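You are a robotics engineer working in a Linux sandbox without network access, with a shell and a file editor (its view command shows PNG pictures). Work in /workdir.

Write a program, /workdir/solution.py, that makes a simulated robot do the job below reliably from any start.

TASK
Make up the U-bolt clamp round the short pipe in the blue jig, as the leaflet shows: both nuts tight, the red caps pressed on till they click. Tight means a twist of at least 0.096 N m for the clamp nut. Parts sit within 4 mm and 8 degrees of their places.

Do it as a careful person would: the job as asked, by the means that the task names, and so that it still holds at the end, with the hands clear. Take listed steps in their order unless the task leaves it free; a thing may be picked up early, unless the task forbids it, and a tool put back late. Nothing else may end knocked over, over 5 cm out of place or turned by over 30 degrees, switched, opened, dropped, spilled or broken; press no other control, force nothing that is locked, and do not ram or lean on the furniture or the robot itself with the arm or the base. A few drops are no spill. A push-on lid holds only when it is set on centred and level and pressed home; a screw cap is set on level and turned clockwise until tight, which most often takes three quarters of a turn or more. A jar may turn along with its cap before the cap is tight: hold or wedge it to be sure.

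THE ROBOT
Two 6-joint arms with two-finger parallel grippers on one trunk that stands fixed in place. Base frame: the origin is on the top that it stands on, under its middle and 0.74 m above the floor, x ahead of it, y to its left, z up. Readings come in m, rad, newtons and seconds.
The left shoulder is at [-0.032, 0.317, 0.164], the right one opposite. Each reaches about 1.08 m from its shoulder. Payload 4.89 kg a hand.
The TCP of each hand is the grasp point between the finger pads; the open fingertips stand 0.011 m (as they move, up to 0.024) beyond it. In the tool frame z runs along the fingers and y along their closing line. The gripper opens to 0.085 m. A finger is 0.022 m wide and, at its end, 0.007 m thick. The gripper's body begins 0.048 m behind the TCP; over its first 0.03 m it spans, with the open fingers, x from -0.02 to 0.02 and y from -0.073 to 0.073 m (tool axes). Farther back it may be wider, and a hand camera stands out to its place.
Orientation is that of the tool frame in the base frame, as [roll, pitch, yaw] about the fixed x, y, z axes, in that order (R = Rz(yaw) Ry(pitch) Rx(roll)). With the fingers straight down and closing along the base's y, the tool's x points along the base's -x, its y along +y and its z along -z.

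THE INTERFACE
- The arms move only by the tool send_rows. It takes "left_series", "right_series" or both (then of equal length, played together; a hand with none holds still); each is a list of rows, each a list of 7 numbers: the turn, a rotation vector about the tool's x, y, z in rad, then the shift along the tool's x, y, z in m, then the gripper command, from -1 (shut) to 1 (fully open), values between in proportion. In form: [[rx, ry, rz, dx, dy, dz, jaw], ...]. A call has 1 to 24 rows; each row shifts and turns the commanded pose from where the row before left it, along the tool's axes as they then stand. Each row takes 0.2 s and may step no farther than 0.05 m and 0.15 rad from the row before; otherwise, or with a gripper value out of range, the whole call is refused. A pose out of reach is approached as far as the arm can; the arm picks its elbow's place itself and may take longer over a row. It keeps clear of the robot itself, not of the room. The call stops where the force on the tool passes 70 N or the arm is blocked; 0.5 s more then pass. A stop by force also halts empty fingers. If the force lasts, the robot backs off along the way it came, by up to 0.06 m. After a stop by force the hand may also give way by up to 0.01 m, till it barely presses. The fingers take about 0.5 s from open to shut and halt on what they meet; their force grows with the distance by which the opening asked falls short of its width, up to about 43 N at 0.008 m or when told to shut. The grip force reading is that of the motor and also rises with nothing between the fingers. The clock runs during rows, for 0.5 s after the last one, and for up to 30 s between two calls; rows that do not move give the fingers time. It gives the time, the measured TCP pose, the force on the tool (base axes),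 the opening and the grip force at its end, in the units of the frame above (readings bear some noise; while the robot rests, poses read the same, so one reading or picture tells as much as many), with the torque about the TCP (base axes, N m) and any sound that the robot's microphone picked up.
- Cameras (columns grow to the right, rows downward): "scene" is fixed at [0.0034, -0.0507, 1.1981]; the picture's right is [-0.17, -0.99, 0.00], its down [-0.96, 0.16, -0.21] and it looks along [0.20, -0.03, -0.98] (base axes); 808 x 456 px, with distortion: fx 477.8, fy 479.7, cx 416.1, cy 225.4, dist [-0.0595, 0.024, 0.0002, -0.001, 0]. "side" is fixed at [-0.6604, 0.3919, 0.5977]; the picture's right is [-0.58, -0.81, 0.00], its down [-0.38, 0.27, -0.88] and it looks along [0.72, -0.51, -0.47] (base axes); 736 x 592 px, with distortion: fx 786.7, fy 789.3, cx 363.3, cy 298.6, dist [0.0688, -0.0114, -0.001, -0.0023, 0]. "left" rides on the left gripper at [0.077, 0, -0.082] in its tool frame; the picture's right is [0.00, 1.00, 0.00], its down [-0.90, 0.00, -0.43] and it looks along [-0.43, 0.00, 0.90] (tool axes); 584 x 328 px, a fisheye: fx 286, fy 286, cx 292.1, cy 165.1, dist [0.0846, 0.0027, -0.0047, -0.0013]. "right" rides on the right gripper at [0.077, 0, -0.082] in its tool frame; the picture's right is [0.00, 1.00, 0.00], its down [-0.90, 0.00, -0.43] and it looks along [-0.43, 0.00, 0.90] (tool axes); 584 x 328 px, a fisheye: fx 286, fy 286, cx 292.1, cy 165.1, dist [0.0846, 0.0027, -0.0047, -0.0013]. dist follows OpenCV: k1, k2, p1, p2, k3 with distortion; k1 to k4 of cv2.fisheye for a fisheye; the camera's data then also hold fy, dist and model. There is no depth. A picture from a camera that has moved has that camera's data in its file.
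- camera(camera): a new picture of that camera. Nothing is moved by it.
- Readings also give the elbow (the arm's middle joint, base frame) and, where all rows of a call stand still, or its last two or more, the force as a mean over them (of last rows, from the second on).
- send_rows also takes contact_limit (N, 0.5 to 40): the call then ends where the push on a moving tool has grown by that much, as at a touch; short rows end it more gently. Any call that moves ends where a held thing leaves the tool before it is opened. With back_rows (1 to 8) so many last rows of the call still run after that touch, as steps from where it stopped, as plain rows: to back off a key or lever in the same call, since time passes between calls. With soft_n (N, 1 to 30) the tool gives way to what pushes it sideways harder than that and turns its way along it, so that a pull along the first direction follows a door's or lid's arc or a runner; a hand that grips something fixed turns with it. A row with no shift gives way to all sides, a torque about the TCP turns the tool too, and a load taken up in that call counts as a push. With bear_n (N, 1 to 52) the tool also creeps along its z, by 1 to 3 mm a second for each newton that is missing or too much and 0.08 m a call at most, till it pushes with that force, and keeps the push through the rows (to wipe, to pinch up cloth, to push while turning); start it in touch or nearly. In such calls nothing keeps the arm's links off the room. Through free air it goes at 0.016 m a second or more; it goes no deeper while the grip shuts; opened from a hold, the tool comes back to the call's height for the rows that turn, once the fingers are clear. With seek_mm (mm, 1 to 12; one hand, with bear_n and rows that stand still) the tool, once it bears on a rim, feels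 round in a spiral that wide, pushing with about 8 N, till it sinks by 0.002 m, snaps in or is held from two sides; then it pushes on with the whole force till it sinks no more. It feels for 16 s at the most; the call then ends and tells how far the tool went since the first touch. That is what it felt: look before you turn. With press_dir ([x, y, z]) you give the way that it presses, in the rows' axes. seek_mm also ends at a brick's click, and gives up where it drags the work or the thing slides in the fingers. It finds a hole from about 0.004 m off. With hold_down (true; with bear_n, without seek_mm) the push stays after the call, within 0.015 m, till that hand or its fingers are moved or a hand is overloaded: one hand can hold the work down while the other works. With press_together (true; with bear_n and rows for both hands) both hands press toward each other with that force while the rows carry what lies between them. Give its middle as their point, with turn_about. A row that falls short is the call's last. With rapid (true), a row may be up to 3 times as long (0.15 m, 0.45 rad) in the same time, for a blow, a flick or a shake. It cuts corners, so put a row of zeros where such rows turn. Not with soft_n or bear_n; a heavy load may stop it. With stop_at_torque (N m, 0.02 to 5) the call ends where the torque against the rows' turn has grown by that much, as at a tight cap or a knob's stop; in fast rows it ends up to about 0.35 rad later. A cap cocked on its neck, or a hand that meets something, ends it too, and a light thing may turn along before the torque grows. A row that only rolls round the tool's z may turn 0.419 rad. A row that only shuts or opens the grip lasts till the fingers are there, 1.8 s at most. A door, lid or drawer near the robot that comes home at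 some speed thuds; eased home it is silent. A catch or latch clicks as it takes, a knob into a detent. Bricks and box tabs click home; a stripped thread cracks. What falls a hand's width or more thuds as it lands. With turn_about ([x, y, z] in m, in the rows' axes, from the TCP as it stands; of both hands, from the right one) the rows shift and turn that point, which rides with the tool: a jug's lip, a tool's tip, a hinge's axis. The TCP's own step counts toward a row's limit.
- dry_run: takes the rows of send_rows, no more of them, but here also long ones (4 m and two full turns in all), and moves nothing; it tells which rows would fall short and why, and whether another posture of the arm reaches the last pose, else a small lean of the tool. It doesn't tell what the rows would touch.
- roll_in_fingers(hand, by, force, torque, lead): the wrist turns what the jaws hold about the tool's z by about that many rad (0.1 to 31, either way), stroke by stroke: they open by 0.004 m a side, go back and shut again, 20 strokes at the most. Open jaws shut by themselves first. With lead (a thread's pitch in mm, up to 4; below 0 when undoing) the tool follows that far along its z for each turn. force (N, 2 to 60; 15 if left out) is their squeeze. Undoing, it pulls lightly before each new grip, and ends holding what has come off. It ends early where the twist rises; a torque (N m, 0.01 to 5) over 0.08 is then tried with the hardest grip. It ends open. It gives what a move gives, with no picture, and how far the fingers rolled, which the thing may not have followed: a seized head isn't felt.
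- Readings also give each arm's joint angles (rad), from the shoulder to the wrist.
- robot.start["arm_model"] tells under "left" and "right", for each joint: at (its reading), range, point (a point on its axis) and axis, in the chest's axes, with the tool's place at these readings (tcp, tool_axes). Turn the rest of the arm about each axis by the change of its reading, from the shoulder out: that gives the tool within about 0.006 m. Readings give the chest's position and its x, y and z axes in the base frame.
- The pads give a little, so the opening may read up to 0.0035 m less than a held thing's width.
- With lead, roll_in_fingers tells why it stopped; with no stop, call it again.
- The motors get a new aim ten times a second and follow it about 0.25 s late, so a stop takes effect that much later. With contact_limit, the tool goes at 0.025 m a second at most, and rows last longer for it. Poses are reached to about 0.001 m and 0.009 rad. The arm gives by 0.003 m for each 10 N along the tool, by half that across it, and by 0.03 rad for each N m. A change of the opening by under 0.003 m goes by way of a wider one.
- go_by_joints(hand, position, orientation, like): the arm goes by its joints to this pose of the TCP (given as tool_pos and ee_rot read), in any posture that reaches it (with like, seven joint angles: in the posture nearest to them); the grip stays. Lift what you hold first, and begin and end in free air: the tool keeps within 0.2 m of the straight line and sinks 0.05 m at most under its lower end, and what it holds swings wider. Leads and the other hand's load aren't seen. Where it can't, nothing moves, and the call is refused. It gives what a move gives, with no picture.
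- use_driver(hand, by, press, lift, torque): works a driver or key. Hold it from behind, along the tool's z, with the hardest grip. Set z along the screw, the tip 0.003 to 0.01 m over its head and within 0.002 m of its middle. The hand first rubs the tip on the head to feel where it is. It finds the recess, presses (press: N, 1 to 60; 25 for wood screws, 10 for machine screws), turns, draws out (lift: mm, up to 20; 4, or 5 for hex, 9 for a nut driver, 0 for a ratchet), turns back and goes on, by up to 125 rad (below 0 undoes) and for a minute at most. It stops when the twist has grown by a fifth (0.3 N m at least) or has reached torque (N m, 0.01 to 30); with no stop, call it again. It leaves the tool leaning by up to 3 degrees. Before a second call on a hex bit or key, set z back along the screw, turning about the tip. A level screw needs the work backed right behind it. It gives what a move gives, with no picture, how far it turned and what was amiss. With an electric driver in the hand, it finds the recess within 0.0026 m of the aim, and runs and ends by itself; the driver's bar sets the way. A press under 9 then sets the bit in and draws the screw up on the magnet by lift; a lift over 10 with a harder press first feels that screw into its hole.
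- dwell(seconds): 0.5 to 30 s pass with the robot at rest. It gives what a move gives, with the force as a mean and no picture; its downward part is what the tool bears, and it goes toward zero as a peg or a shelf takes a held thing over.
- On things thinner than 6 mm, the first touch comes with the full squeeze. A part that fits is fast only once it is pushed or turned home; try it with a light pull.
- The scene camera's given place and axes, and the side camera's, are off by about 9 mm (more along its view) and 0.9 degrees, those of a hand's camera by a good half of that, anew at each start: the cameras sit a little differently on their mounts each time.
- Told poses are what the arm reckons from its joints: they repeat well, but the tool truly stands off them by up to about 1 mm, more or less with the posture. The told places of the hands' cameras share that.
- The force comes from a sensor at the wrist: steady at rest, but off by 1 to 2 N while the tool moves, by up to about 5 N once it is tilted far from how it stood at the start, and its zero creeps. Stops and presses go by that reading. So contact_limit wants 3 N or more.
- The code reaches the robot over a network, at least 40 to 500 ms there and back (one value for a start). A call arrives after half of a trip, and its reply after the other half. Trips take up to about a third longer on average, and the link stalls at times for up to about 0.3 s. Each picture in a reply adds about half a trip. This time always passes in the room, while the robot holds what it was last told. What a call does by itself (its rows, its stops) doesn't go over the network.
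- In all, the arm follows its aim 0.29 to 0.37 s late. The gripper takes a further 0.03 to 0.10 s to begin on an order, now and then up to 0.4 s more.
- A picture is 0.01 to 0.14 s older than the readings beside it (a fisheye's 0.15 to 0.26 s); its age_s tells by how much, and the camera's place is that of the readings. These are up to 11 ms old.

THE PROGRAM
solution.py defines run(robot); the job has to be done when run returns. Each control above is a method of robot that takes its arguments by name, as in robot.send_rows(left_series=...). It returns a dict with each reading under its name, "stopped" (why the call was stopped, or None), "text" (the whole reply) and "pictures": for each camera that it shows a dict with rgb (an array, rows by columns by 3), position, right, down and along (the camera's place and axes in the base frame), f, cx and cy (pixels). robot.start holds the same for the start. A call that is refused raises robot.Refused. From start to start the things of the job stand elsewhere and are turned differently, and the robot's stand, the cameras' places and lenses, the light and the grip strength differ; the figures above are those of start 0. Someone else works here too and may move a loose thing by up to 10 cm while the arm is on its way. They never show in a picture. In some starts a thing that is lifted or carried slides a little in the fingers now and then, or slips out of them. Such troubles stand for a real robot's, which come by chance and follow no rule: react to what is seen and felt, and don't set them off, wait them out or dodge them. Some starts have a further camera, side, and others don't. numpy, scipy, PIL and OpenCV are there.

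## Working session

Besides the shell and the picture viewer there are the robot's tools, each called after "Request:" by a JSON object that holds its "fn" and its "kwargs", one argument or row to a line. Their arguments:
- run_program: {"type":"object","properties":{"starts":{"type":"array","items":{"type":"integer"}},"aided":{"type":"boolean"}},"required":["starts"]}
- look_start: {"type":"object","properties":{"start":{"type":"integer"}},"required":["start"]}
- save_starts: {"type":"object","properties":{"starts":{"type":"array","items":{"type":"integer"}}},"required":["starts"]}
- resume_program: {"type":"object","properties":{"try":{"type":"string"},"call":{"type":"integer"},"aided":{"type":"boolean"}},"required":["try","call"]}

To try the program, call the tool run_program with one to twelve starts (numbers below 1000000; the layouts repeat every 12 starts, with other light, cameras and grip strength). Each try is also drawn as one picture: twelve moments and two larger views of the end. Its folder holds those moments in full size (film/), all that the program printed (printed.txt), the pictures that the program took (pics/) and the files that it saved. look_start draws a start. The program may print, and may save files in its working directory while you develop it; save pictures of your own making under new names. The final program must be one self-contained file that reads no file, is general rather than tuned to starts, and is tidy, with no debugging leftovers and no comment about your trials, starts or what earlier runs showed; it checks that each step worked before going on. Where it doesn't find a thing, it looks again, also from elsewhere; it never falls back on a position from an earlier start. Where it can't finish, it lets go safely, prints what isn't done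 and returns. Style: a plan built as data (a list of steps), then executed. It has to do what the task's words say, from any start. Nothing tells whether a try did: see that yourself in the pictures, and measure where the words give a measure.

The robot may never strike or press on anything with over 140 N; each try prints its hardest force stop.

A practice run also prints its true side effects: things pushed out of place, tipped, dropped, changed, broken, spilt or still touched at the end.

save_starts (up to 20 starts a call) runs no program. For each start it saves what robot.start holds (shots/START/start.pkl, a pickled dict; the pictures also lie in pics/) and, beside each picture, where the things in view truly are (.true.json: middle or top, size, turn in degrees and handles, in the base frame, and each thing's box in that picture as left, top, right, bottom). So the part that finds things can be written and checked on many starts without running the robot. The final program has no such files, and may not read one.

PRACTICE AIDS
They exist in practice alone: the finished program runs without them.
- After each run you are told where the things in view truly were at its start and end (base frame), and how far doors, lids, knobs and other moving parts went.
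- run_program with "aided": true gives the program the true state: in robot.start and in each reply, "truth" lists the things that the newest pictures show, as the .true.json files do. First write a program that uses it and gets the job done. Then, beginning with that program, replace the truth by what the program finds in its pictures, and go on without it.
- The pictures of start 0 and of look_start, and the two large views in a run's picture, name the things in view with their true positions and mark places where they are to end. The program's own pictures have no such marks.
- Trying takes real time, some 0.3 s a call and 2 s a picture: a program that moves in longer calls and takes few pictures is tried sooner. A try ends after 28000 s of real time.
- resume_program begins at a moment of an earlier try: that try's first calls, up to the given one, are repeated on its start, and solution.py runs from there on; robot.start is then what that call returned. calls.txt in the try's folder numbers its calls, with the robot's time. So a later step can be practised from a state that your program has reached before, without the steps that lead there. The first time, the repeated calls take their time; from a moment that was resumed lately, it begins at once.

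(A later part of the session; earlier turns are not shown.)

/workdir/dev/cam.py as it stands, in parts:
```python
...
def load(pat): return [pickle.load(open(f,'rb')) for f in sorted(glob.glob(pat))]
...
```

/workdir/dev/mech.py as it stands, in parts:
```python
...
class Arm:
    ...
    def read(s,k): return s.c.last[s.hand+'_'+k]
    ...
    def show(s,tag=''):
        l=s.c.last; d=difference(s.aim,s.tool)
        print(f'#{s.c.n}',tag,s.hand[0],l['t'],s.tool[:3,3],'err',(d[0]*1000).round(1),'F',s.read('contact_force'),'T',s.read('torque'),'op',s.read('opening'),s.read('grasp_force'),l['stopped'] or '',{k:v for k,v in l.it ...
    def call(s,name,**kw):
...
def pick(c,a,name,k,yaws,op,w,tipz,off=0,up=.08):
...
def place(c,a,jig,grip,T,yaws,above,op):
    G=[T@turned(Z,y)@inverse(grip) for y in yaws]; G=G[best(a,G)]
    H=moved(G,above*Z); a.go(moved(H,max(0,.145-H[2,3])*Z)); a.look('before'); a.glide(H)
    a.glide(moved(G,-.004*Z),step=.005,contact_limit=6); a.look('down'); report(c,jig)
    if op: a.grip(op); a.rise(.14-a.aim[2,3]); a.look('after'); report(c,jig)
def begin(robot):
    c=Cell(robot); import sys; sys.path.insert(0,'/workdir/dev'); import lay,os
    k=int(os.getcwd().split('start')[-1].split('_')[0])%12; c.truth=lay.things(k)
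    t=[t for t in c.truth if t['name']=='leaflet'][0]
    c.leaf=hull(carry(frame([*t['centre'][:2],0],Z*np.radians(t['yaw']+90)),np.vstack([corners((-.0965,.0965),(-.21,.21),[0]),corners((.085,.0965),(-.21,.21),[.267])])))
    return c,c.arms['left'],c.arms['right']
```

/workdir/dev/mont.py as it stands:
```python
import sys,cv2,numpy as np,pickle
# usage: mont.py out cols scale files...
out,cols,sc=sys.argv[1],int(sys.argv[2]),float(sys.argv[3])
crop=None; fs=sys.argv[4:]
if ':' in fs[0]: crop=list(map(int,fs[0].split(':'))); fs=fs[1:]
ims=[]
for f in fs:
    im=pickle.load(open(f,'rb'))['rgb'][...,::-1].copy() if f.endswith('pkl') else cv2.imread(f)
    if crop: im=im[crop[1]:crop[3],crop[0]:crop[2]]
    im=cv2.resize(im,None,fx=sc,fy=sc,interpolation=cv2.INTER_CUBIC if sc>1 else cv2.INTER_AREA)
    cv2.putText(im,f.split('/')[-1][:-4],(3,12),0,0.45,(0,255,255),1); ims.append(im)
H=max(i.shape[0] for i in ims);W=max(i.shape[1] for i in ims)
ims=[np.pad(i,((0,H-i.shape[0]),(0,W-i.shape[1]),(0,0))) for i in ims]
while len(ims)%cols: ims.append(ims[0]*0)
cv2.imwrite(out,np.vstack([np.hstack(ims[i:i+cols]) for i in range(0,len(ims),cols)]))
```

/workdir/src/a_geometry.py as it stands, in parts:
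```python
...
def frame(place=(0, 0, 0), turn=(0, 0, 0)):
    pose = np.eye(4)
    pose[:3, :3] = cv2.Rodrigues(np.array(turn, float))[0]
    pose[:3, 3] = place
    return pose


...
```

```bash
cd /workdir && sed -i "s/and 'joints allow' not in k/and 'joints allow' not in k and 'stopped' not in k/; s/l\['stopped'\] or ''/(l['stopped'] or '')[:90]/" dev/mech.py; cut -c1-200 runs/007_start7/printed.txt | sed -n 8,52p; python dev/mont.py /tmp/m.png 2 1.5 runs/007_start7/v0[3-6]*.pkl;  python dev/mont.py /tmp/o.png 2 0.9 400:200:1400:950 runs/007_start7/o*.png
```

```text
view [ 0.1929 -0.0787 -0.0037] 0.66822773
view [ 0.192  -0.0836 -0.0045] 0.68326974
view [ 0.1934 -0.0782 -0.0031] 0.6204062
view [ 0.1886 -0.0766 -0.0044] 0.6359965
cal [-2.4434 -2.9524 -5.2405] [-8.0694  3.0261  4.5409] [ 0.1903 -0.08    0.    ] 1.86211408760911 0.20102703802813243
cal [-2.4744 -2.9933 -5.2505] [-8.2178  3.2563  4.4805] [ 0.1903 -0.08    0.    ] 1.9824013578938506 0.20407526888607902
cal [-2.4579 -2.9887 -5.2394] [-8.1768  3.2045  4.3169] [ 0.1903 -0.08    0.    ] 2.130566533206721 0.20461615105729766
#13 go r 36.0 [0.2865 0.1143 0.1398] err [-0.5 -0.7 -0.2] F [-0.4, 0.2, -0.2] T [-0.04, -0.06, 0.0] op 0.0852 0.1  
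u-bolt fit-true (array([0.001 , 0.0008, 0.    ]), array([ 0.    ,  0.    , -0.0131])) 0.48793942
#15 glide r 38.4 [0.288  0.1155 0.1228] err [-0.  -0.3  0.6] F [0.5, -0.3, 0.0] T [0.04, 0.07, 0.01] op 0.0852 0.1  
#16 glide r 41.2 [0.2885 0.1159 0.0871] err [ 0.5  0.1 -0.1] F [0.1, 0.0, 0.2] T [0.01, 0.01, 0.0] op 0.0852 0.1  
#17 grip r 43.5 [0.2887 0.1158 0.0876] err [ 0.7 -0.   0.4] F [0.6, 0.6, -0.1] T [-0.06, 0.09, -0.01] op 0.0675 25.6  
#18 glide r 45.7 [0.2884 0.1156 0.1173] err [ 0.4 -0.2  0.1] F [0.4, 0.0, -2.6] T [0.0, 0.07, -0.02] op 0.0675 25.2  
#19 glide r 47.6 [0.2876 0.1162 0.1773] err [-0.4  0.4  0.1] F [0.4, -0.3, -2.3] T [0.06, 0.06, -0.03] op 0.0675 26.1  
held (array([ 0.0001,  0.0006, -0.    ]), array([0., 0., 0.])) 0.47196886 [0.0005 0.0004 0.0806]
#21 go r 51.3 [ 0.1902 -0.0795  0.146 ] err [-0.1  0.5  1. ] F [-0.1, 0.1, -1.6] T [0.0, -0.02, -0.02] op 0.0675 25.7  
#23 glide r 53.6 [ 0.1903 -0.0795  0.1436] err [0.  0.5 0.4] F [-0.1, -0.4, -1.6] T [0.05, -0.03, -0.02] op 0.0675 25.4  
#24 glide r 57.3 [ 0.1912 -0.0798  0.0877] err [0.9 0.2 3.5] F [0.7, 0.2, -1.7] T [0.03, -0.05, -0.02] op 0.0675 24.9 stopped in row 12 (right hand): the force on the tool changed by as much as was as
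    ['u-bolt', [0.19, -0.08, 0.052], [0.07, 0.012, 0.089], -89.0, 1, [0.007, 0.096]]
#26 grip r 59.7 [ 0.19   -0.08    0.0879] err [-1.2 -0.2  0.2] F [-0.4, -0.2, -0.4] T [0.04, -0.07, 0.0] op 0.0849 0.1  
#27 glide r 61.4 [ 0.1901 -0.0799  0.1397] err [-1.1 -0.1 -0.3] F [0.2, -0.6, 0.0] T [0.1, 0.03, -0.02] op 0.0849 0.0  
    ['u-bolt', [0.19, -0.08, 0.051], [0.07, 0.012, 0.089], -90.0, 1, [0.007, 0.096]]
#29 go r 66.2 [0.2771 0.0193 0.1345] err [-1.4  0.3 -0.5] F [-0.3, -0.3, -0.2] T [0.05, -0.05, 0.0] op 0.06 0.0  
#30 glide r 68.0 [0.2787 0.0186 0.0843] err [ 0.2 -0.4  0.2] F [-0.1, 0.4, 0.1] T [-0.05, -0.02, 0.0] op 0.06 0.0  
short pipe fit-true (array([0.0004, 0.0004, 0.    ]), array([ 0.    ,  0.    , -0.0015])) 0.42801064
#32 glide r 70.4 [0.2795 0.0191 0.0694] err [ 0.5 -0.3  0.3] F [0.3, -0.1, -0.1] T [0.03, 0.04, 0.01] op 0.06 0.1  
#33 glide r 72.9 [0.2795 0.0191 0.034 ] err [ 0.5 -0.3 -0.1] F [-0.3, 0.2, 0.0] T [0.0, -0.05, 0.01] op 0.06 0.0  
#34 grip r 75.3 [0.2795 0.0191 0.0341] err [ 0.5 -0.3  0. ] F [-0.4, -0.3, 0.1] T [0.07, -0.09, 0.02] op 0.042 26.0  
#35 glide r 77.2 [0.2791 0.0189 0.0643] err [ 0.1 -0.5  0.2] F [-0.4, -0.4, -2.5] T [0.14, -0.06, -0.01] op 0.042 25.7  
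#36 glide r 79.1 [0.2789 0.0188 0.1456] err [-0.1 -0.6  0.6] F [0.0, -0.4, -3.6] T [0.16, -0.02, -0.03] op 0.042 25.9  
held (array([-0.    , -0.0002, -0.    ]), array([0., 0., 0.])) 0.4271907 [0.0286 0.0005 0.0342]
#38 go r 84.0 [ 0.2193 -0.08    0.1453] err [ 0.  -0.1  0.3] F [-0.2, -0.2, -3.1] T [0.05, -0.08, -0.02] op 0.042 25.7  
#40 glide r 86.4 [ 0.2194 -0.0802  0.1349] err [ 0.1 -0.3  0.3] F [-0.3, -0.3, -2.8] T [0.05, -0.13, 0.01] op 0.042 25.5  
#41 glide r 91.1 [ 0.2188 -0.0802  0.0546] err [-0.5 -0.3  4. ] F [0.3, -0.4, -2.1] T [0.1, -0.03, 0.0] op 0.042 25.6 stopped in row 17 (right hand): the force on the tool changed by as much as was as
    ['u-bolt', [0.19, -0.08, 0.051], [0.07, 0.012, 0.089], -90.0, 1, [0.007, 0.096]]
    ['short pipe', [0.189, -0.08, 0.042], [0.042, 0.084, 0.042], -90.0, 8, [0.018, 0.066]]
#43 grip r 93.3 [ 0.2189 -0.0801  0.0548] err [0.1 0.1 0.2] F [-0.3, -0.3, 0.1] T [0.07, -0.06, 0.01] op 0.0564 0.0  
#44 glide r 95.3 [ 0.2191 -0.0798  0.1404] err [0.3 0.4 0.4] F [0.2, 0.1, 0.1] T [0.03, 0.02, -0.02] op 0.0564 0.0  
    ['u-bolt', [0.19, -0.08, 0.051], [0.07, 0.012, 0.089], -90.0, 1, [0.007, 0.096]]
    ['short pipe', [0.189, -0.08, 0.042], [0.042, 0.084, 0.042], -90.0, 8, [0.018, 0.066]]
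#46 go r 101.2 [ 0.0635 -0.0953  0.136 ] err [0.5 0.7 1. ] F [-0.2, -0.1, 0.3] T [0.05, -0.04, -0.02] op 0.0405 0.1  
#47 glide r 103.1 [ 0.0623 -0.0964  0.0821] err [-0.7 -0.4 -0.5] F [0.0, 0.2, 0.1] T [-0.01, 0.01, 0.0] op 0.0405 0.0  
saddle fit-true (array([0.0003, 0.0004, 0.    ]), array([0.    , 0.    , 0.0005])) 0.67430836
#49 glide r 105.5 [ 0.0626 -0.0961  0.0674] err [-0.7 -0.5 -0.2] F [0.2, -0.2, 0.7] T [0.03, 0.02, 0.01] op 0.0405 0.1  
#50 glide r 108.3 [ 0.0626 -0.0957  0.0319] err [-0.7 -0.1 -0.7] F [0.3, 0.0, 0.6] T [0.03, 0.02, 0.0] op 0.0405 0.1  
```

View /tmp/m.png

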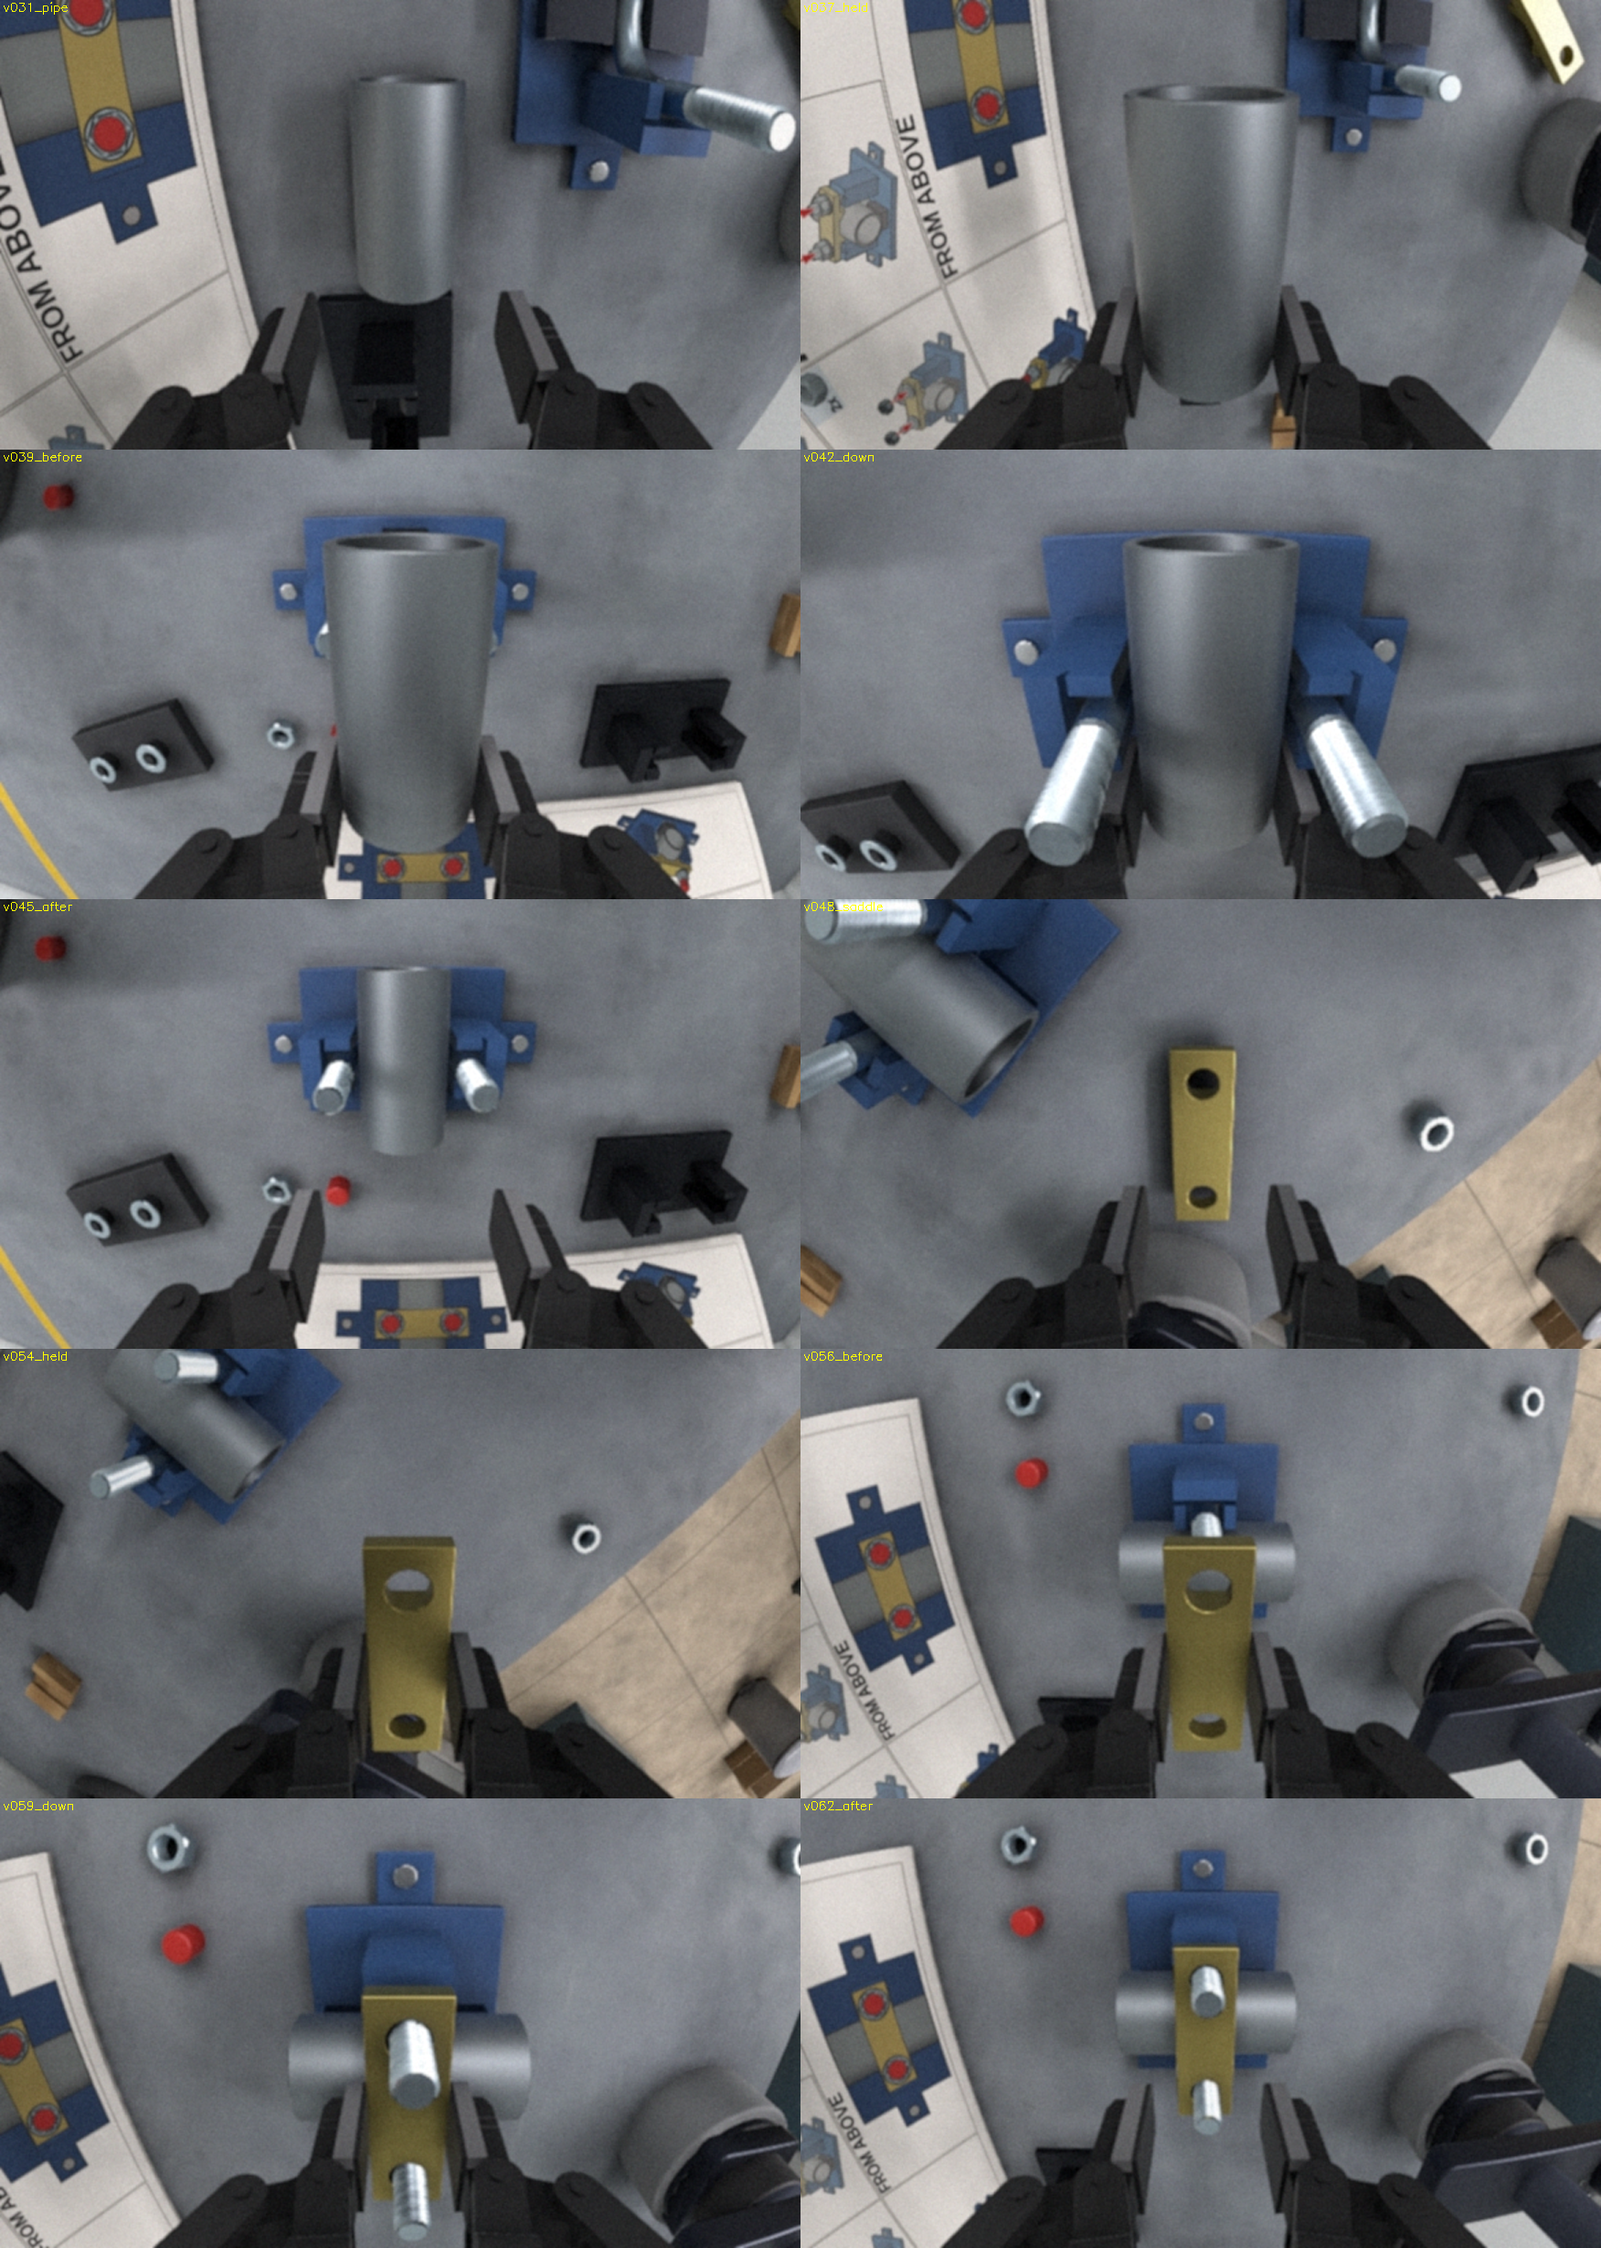

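View /tmp/o.png

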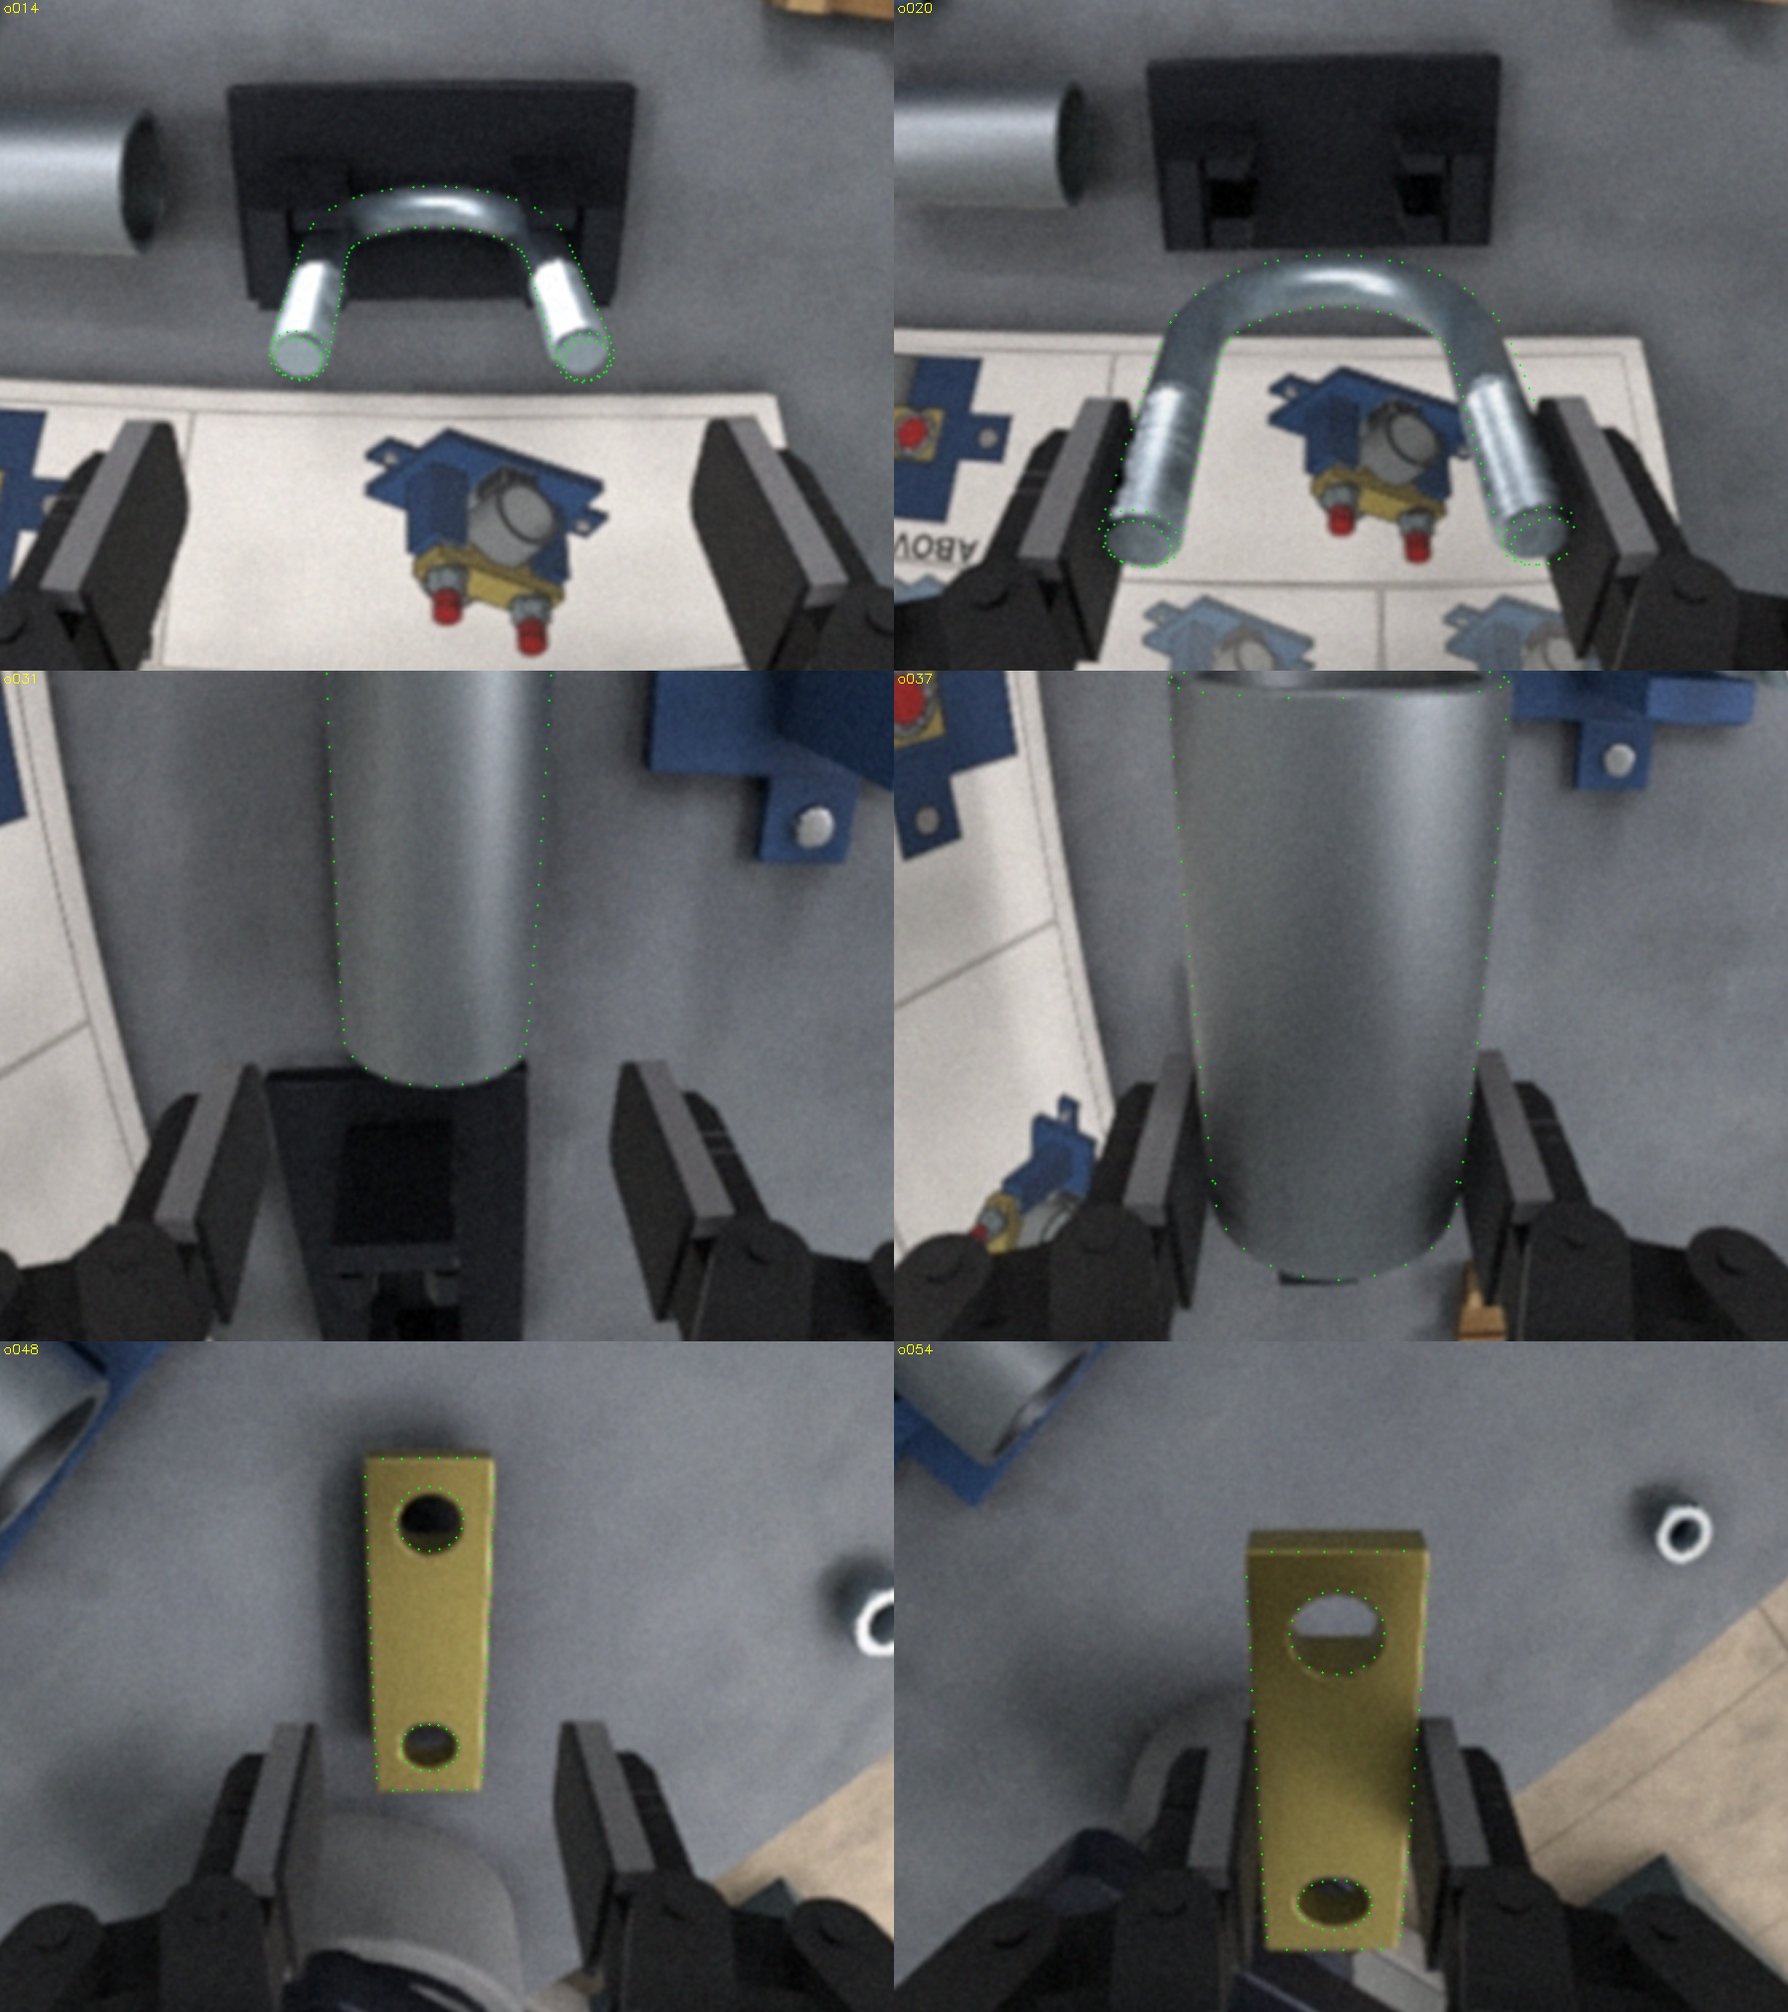

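```bash
cd /workdir && cat > solution.py <<'E'
exec(compile(open('/workdir/dev/mech.py').read(),'mech','exec'))
def run(robot):
    c,L,R=begin(robot)
    jig,R.mount=pickle.load(open('/workdir/runs/007_start7/cal.pkl','rb'))
    all_=list(np.arange(12)*PI/6)
    for k,y in enumerate((-.029,.029)):
        g=pick(c,R,'clamp washer',k,all_,.04,.024,-.002); place(c,R,jig,g,jig@frame([0,y,.072]),[0,PI],.032,.034)
    g=pick(c,R,'clamp nut',0,list(np.arange(6)*PI/3),.036,.019,.002); place(c,R,jig,g,jig@frame([0,-.029,.096]),[0,PI],.01,0)
E
```

```text
(no output)
```

Request:
{"fn": "resume_program", "kwargs": {
  "try": "007_start7",
  "call": 62,
  "aided": true
}}

```text
start 7: the program ran to its end; ended at 209 s after 48 calls; force stops 0; side effects: uc nut1 is still touched; picture: runs/008_start7/film.png
truly, at the start (base frame, m): u-bolt middle [0.287, 0.115, 0.051], turned -88.0 degrees; short pipe middle [0.278, -0.01, 0.021], turned -1.0 degrees; saddle middle [0.063, -0.096, 0.008], turned -45.0 degrees; clamp washer middle [0.302, -0.264, 0.027], turned -74.0 degrees; clamp washer middle [0.318, -0.318, 0.027], turned -74.0 degrees; clamp nut middle [-0.018, -0.178, 0.005], turned -38.0 degrees; red thread cap middle [0.291, -0.123, 0.008], turned 81.0 degrees; clamp nut middle [0.291, -0.166, 0.005], turned 39.0 degrees; red thread cap middle [0.116, -0.304, 0.008], turned -11.0 degrees; leaflet middle [0.459, 0.036, 0.133], turned -89.0 degrees; rack post middle [0.261, -0.664, 0.128], turned -90.0 degrees; rack post middle [0.261, -0.736, 0.128], turned -90.0 degrees; post holder middle [0.265, -0.7, 0.015], turned -90.0 degrees; black holder middle [0.287, 0.115, 0.026], turned -88.0 degrees; washer board middle [0.31, -0.291, 0.015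], turned -74.0 degrees
truly, at the end (base frame, m): u-bolt middle [0.19, -0.08, 0.051], turned -90.0 degrees; short pipe middle [0.189, -0.08, 0.042], turned -91.0 degrees; saddle middle [0.19, -0.08, 0.063], turned -91.0 degrees; clamp washer middle [0.19, -0.109, 0.072], turned -81.0 degrees; clamp washer middle [0.227, -0.005, 0.001], turned 79.0 degrees; clamp nut middle [-0.018, -0.178, 0.005], turned -38.0 degrees; red thread cap middle [0.291, -0.123, 0.008], turned 81.0 degrees; clamp nut middle [0.189, -0.109, 0.097], turned 91.0 degrees; red thread cap middle [0.116, -0.304, 0.008], turned -11.0 degrees; washer board middle [0.31, -0.291, 0.015], turned -74.0 degrees; black holder middle [0.287, 0.115, 0.026], turned -88.0 degrees; leaflet middle [0.459, 0.036, 0.133], turned -89.0 degrees; pipe rest middle [0.2, 0.24, 0.01], turned -90.0 degrees
, 0.024, 0.002], -90.0, 4, [0.096, 0.101]]
#32 grip r 182.7 [ 0.1906 -0.0508  0.1181] err [0.1 0.2 0.4] F [0.4, 0.2, -0.3] T [0.01, 0.06, -0.01] op 0.0336 0.1  
#33 glide r 184.2 [ 0.1907 -0.0508  0.1408] err [0.2 0.2 0.8] F [0.0, 0.0, -0.3] T [0.03, 0.0, -0.03] op 0.0336 0.1  
    ['u-bolt', [0.19, -0.08, 0.051], [0.07, 0.012, 0.089], -90.0, 1, [0.006, 0.097]]
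    ['short pipe', [0.189, -0.08, 0.042], [0.042, 0.084, 0.042], -91.0, 6, [0.018, 0.065]]
    ['saddle', [0.19, -0.08, 0.063], [0.084, 0.026, 0.016], -91.0, 1, [0.054, 0.073]]
    ['clamp washer', [0.19, -0.109, 0.072], [0.024, 0.024, 0.002], -81.0, 1, [0.071, 0.074]]
#35 go r 187.7 [ 0.2909 -0.1655  0.135 ] err [-0.1  0.5  0. ] F [-0.9, 0.2, 0.4] T [-0.01, -0.12, 0.01] op 0.0357 0.1  
#36 glide r 189.5 [ 0.291  -0.1661  0.0762] err [ 0.  -0.1  0.3] F [-0.1, 0.0, 0.5] T [0.03, -0.01, 0.01] op 0.0357 0.0  
clamp nut fit-true (array([ 0.0004, -0.0005,  0.    ]), array([ 0.    ,  0.    , -0.0238])) 0.7619617
#38 glide r 191.9 [ 0.2916 -0.1667  0.0613] err [ 0.2 -0.2  0.4] F [0.0, -0.4, -0.2] T [0.08, -0.03, 0.01] op 0.0357 0.0  
#39 glide r 194.7 [ 0.2919 -0.1667  0.0263] err [ 0.5 -0.2  0.4] F [0.3, -0.2, 0.2] T [0.04, 0.05, 0.01] op 0.0357 0.1  
#40 grip r 196.3 [ 0.2919 -0.1667  0.0262] err [ 0.5 -0.2  0.3] F [-0.1, 0.6, 0.4] T [-0.06, -0.02, 0.0] op 0.0192 26.4  
#41 glide r 198.4 [ 0.2912 -0.1669  0.0556] err [-0.2 -0.4 -0.3] F [-0.3, 0.2, -0.5] T [-0.01, -0.04, -0.02] op 0.0192 25.4  
#42 glide r 200.4 [ 0.2919 -0.1665  0.1451] err [ 0.5 -0.   0.1] F [-0.1, 0.3, -0.7] T [-0.02, 0.0, -0.01] op 0.0192 25.6  
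held (array([-0.0014,  0.0001,  0.    ]), array([-0.,  0., -0.])) 0.40781778 [ 0.0004 -0.0001  0.0262]
#44 go r 204.1 [ 0.1906 -0.1085  0.1454] err [0.3 0.5 0.4] F [1.0, 0.7, -0.6] T [-0.04, 0.13, 0.0] op 0.0192 25.5  
#46 glide r 206.3 [ 0.1903 -0.109   0.1318] err [-0.   0.  -0.1] F [0.4, 0.4, 0.4] T [-0.04, 0.06, 0.0] op 0.0192 26.1  
#47 glide r 208.0 [ 0.1903 -0.1092  0.118 ] err [-0.  -0.2  0.1] F [0.2, 0.5, -0.4] T [-0.04, 0.03, 0.0] op 0.0192 26.1  
    ['u-bolt', [0.19, -0.08, 0.051], [0.07, 0.012, 0.089], -90.0, 1, [0.006, 0.097]]
    ['short pipe', [0.189, -0.08, 0.042], [0.042, 0.084, 0.042], -91.0, 6, [0.018, 0.065]]
    ['saddle', [0.19, -0.08, 0.063], [0.084, 0.026, 0.016], -91.0, 1, [0.054, 0.073]]
    ['clamp washer', [0.19, -0.109, 0.072], [0.024, 0.024, 0.002], -81.0, 1, [0.071, 0.074]]
    ['clamp nut', [0.189, -0.109, 0.097], [0.019, 0.022, 0.01], 91.0, 0, [0.092, 0.102]]
```

```bash
cd /workdir && cut -c1-200 runs/008_start7/printed.txt | grep -v "u-bolt\|pipe\|saddle" | head -34; python dev/mont.py /tmp/m.png 4 2 190:90:410:310 runs/008_start7/v0*.pkl
```

```text
#1 go r 130.8 [ 0.3022 -0.2634  0.1348] err [ 0.2  0.6 -0.2] F [-0.2, -0.1, 0.1] T [0.04, -0.01, -0.01] op 0.0405 0.0  
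#2 glide r 132.6 [ 0.3014 -0.2637  0.0979] err [-0.6  0.3  0.2] F [-0.2, 0.1, 0.3] T [0.01, -0.04, 0.01] op 0.0405 0.0  
clamp washer fit-true (array([ 0.0002, -0.0003,  0.    ]), array([0., 0., 0.])) 0.88225067
#4 glide r 135.0 [ 0.3018 -0.265   0.0831] err [-0.4 -0.7  0.4] F [0.5, -0.5, -0.1] T [0.08, 0.07, 0.02] op 0.0405 0.1  
#5 glide r 137.7 [ 0.3017 -0.2643  0.0477] err [-0.5  0.  -0. ] F [-0.4, 0.2, 0.3] T [0.0, -0.05, -0.01] op 0.0405 0.1  
#6 grip r 139.5 [ 0.3018 -0.2642  0.0478] err [-0.4  0.1  0.1] F [-0.9, 0.6, 0.5] T [-0.06, -0.13, -0.02] op 0.024 26.0  
#7 glide r 141.9 [ 0.3015 -0.2643  0.0779] err [-0.7  0.   0.2] F [-0.2, 0.6, -0.6] T [-0.06, -0.03, -0.03] op 0.024 25.7  
#8 glide r 143.8 [ 0.3017 -0.264   0.1444] err [-0.5  0.3 -0.6] F [-0.2, 0.1, -0.5] T [0.01, -0.02, -0.03] op 0.024 25.7  
held (array([-0.0001,  0.0007,  0.    ]), array([-0.,  0., -0.])) 0.5078648 [-0.0001 -0.0004  0.0218]
#10 go r 147.4 [ 0.19   -0.1092  0.1445] err [-0.3 -0.2 -0.5] F [-0.1, -0.2, -0.1] T [0.04, -0.03, -0.02] op 0.024 25.3  
#12 glide r 149.6 [ 0.1905 -0.1088  0.1255] err [ 0.2  0.2 -0.2] F [-0.3, 0.2, -0.3] T [-0.01, -0.04, -0.01] op 0.024 25.8  
#13 glide r 151.5 [ 0.1907 -0.1086  0.117 ] err [ 0.4  0.4 27.3] F [0.0, 0.5, -0.3] T [-0.04, 0.01, -0.03] op 0.024 25.7 stopped in row 4 (right hand): the force on the tool changed by as much as was 
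    ['clamp washer', [0.191, -0.109, 0.097], [0.024, 0.024, 0.002], -89.0, 4, [0.095, 0.1]]
#15 grip r 153.8 [ 0.1907 -0.1086  0.1171] err [0.  0.  0.1] F [0.0, 0.4, -0.3] T [-0.04, 0.0, -0.03] op 0.0339 0.1  
#16 glide r 155.5 [ 0.1906 -0.109   0.1407] err [-0.1 -0.4  0.7] F [-0.1, 0.0, -0.1] T [0.01, -0.01, -0.04] op 0.0339 0.1  
    ['clamp washer', [0.19, -0.109, 0.072], [0.024, 0.024, 0.002], -81.0, 1, [0.071, 0.074]]
#18 go r 159.2 [ 0.3167 -0.3185  0.1342] err [-1.3 -0.5 -0.8] F [0.0, 0.3, 0.2] T [-0.04, 0.02, -0.02] op 0.0399 0.0  
#19 glide r 161.1 [ 0.318  -0.3172  0.098 ] err [0.  0.8 0.3] F [-0.7, 0.0, 0.1] T [0.02, -0.1, 0.0] op 0.0399 0.0  
clamp washer fit-true (array([-0.0001, -0.0002,  0.    ]), array([0., 0., 0.])) 0.94556993
#21 glide r 163.5 [ 0.318  -0.3188  0.0829] err [ 0.1 -0.6  0.2] F [-0.1, 0.7, 0.3] T [-0.08, 0.01, 0.0] op 0.0399 0.1  
#22 glide r 166.3 [ 0.318  -0.3184  0.0482] err [ 0.1 -0.2  0.5] F [-0.4, 0.6, 0.1] T [-0.07, -0.08, 0.0] op 0.0399 0.1  
#23 grip r 168.0 [ 0.318  -0.3184  0.0483] err [ 0.1 -0.2  0.6] F [-0.2, 0.5, 0.3] T [-0.05, -0.05, 0.0] op 0.024 25.2  
#24 glide r 170.1 [ 0.3179 -0.3183  0.0774] err [-0.  -0.1 -0.3] F [-0.3, -0.3, -0.5] T [0.06, -0.03, -0.02] op 0.024 25.9  
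#25 glide r 172.1 [ 0.3181 -0.3182  0.1453] err [0.2 0.  0.3] F [0.6, 0.2, -0.3] T [0.01, 0.07, -0.04] op 0.024 25.3  
held (array([-0.0004, -0.0004,  0.    ]), array([0., 0., 0.])) 0.57167214 [0.0001 0.0001 0.0223]
#27 go r 176.4 [ 0.1914 -0.0505  0.1447] err [ 1.2  0.5 -0.3] F [-0.2, 0.2, -0.2] T [0.01, -0.04, 0.0] op 0.024 25.7  
#29 glide r 178.6 [ 0.1905 -0.0514  0.1263] err [ 0.3 -0.4  0.6] F [0.1, -0.3, 0.3] T [0.07, 0.02, 0.0] op 0.024 25.4  
#30 glide r 180.4 [ 0.1905 -0.051   0.1177] err [ 0.3  0.  28. ] F [-0.1, 0.4, -0.1] T [-0.04, 0.01, -0.01] op 0.024 25.7 stopped in row 4 (right hand): the force on the tool changed by as much as was
    ['clamp washer', [0.19, -0.109, 0.072], [0.024, 0.024, 0.002], -81.0, 1, [0.071, 0.074]]
    ['clamp washer', [0.19, -0.05, 0.098], [0.024, 0.024, 0.002], -90.0, 4, [0.096, 0.101]]
#32 grip r 182.7 [ 0.1906 -0.0508  0.1181] err [0.1 0.2 0.4] F [0.4, 0.2, -0.3] T [0.01, 0.06, -0.01] op 0.0336 0.1  
#33 glide r 184.2 [ 0.1907 -0.0508  0.1408] err [0.2 0.2 0.8] F [0.0, 0.0, -0.3] T [0.03, 0.0, -0.03] op 0.0336 0.1  
    ['clamp washer', [0.19, -0.109, 0.072], [0.024, 0.024, 0.002], -81.0, 1, [0.071, 0.074]]
#35 go r 187.7 [ 0.2909 -0.1655  0.135 ] err [-0.1  0.5  0. ] F [-0.9, 0.2, 0.4] T [-0.01, -0.12, 0.01] op 0.0357 0.1  
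```

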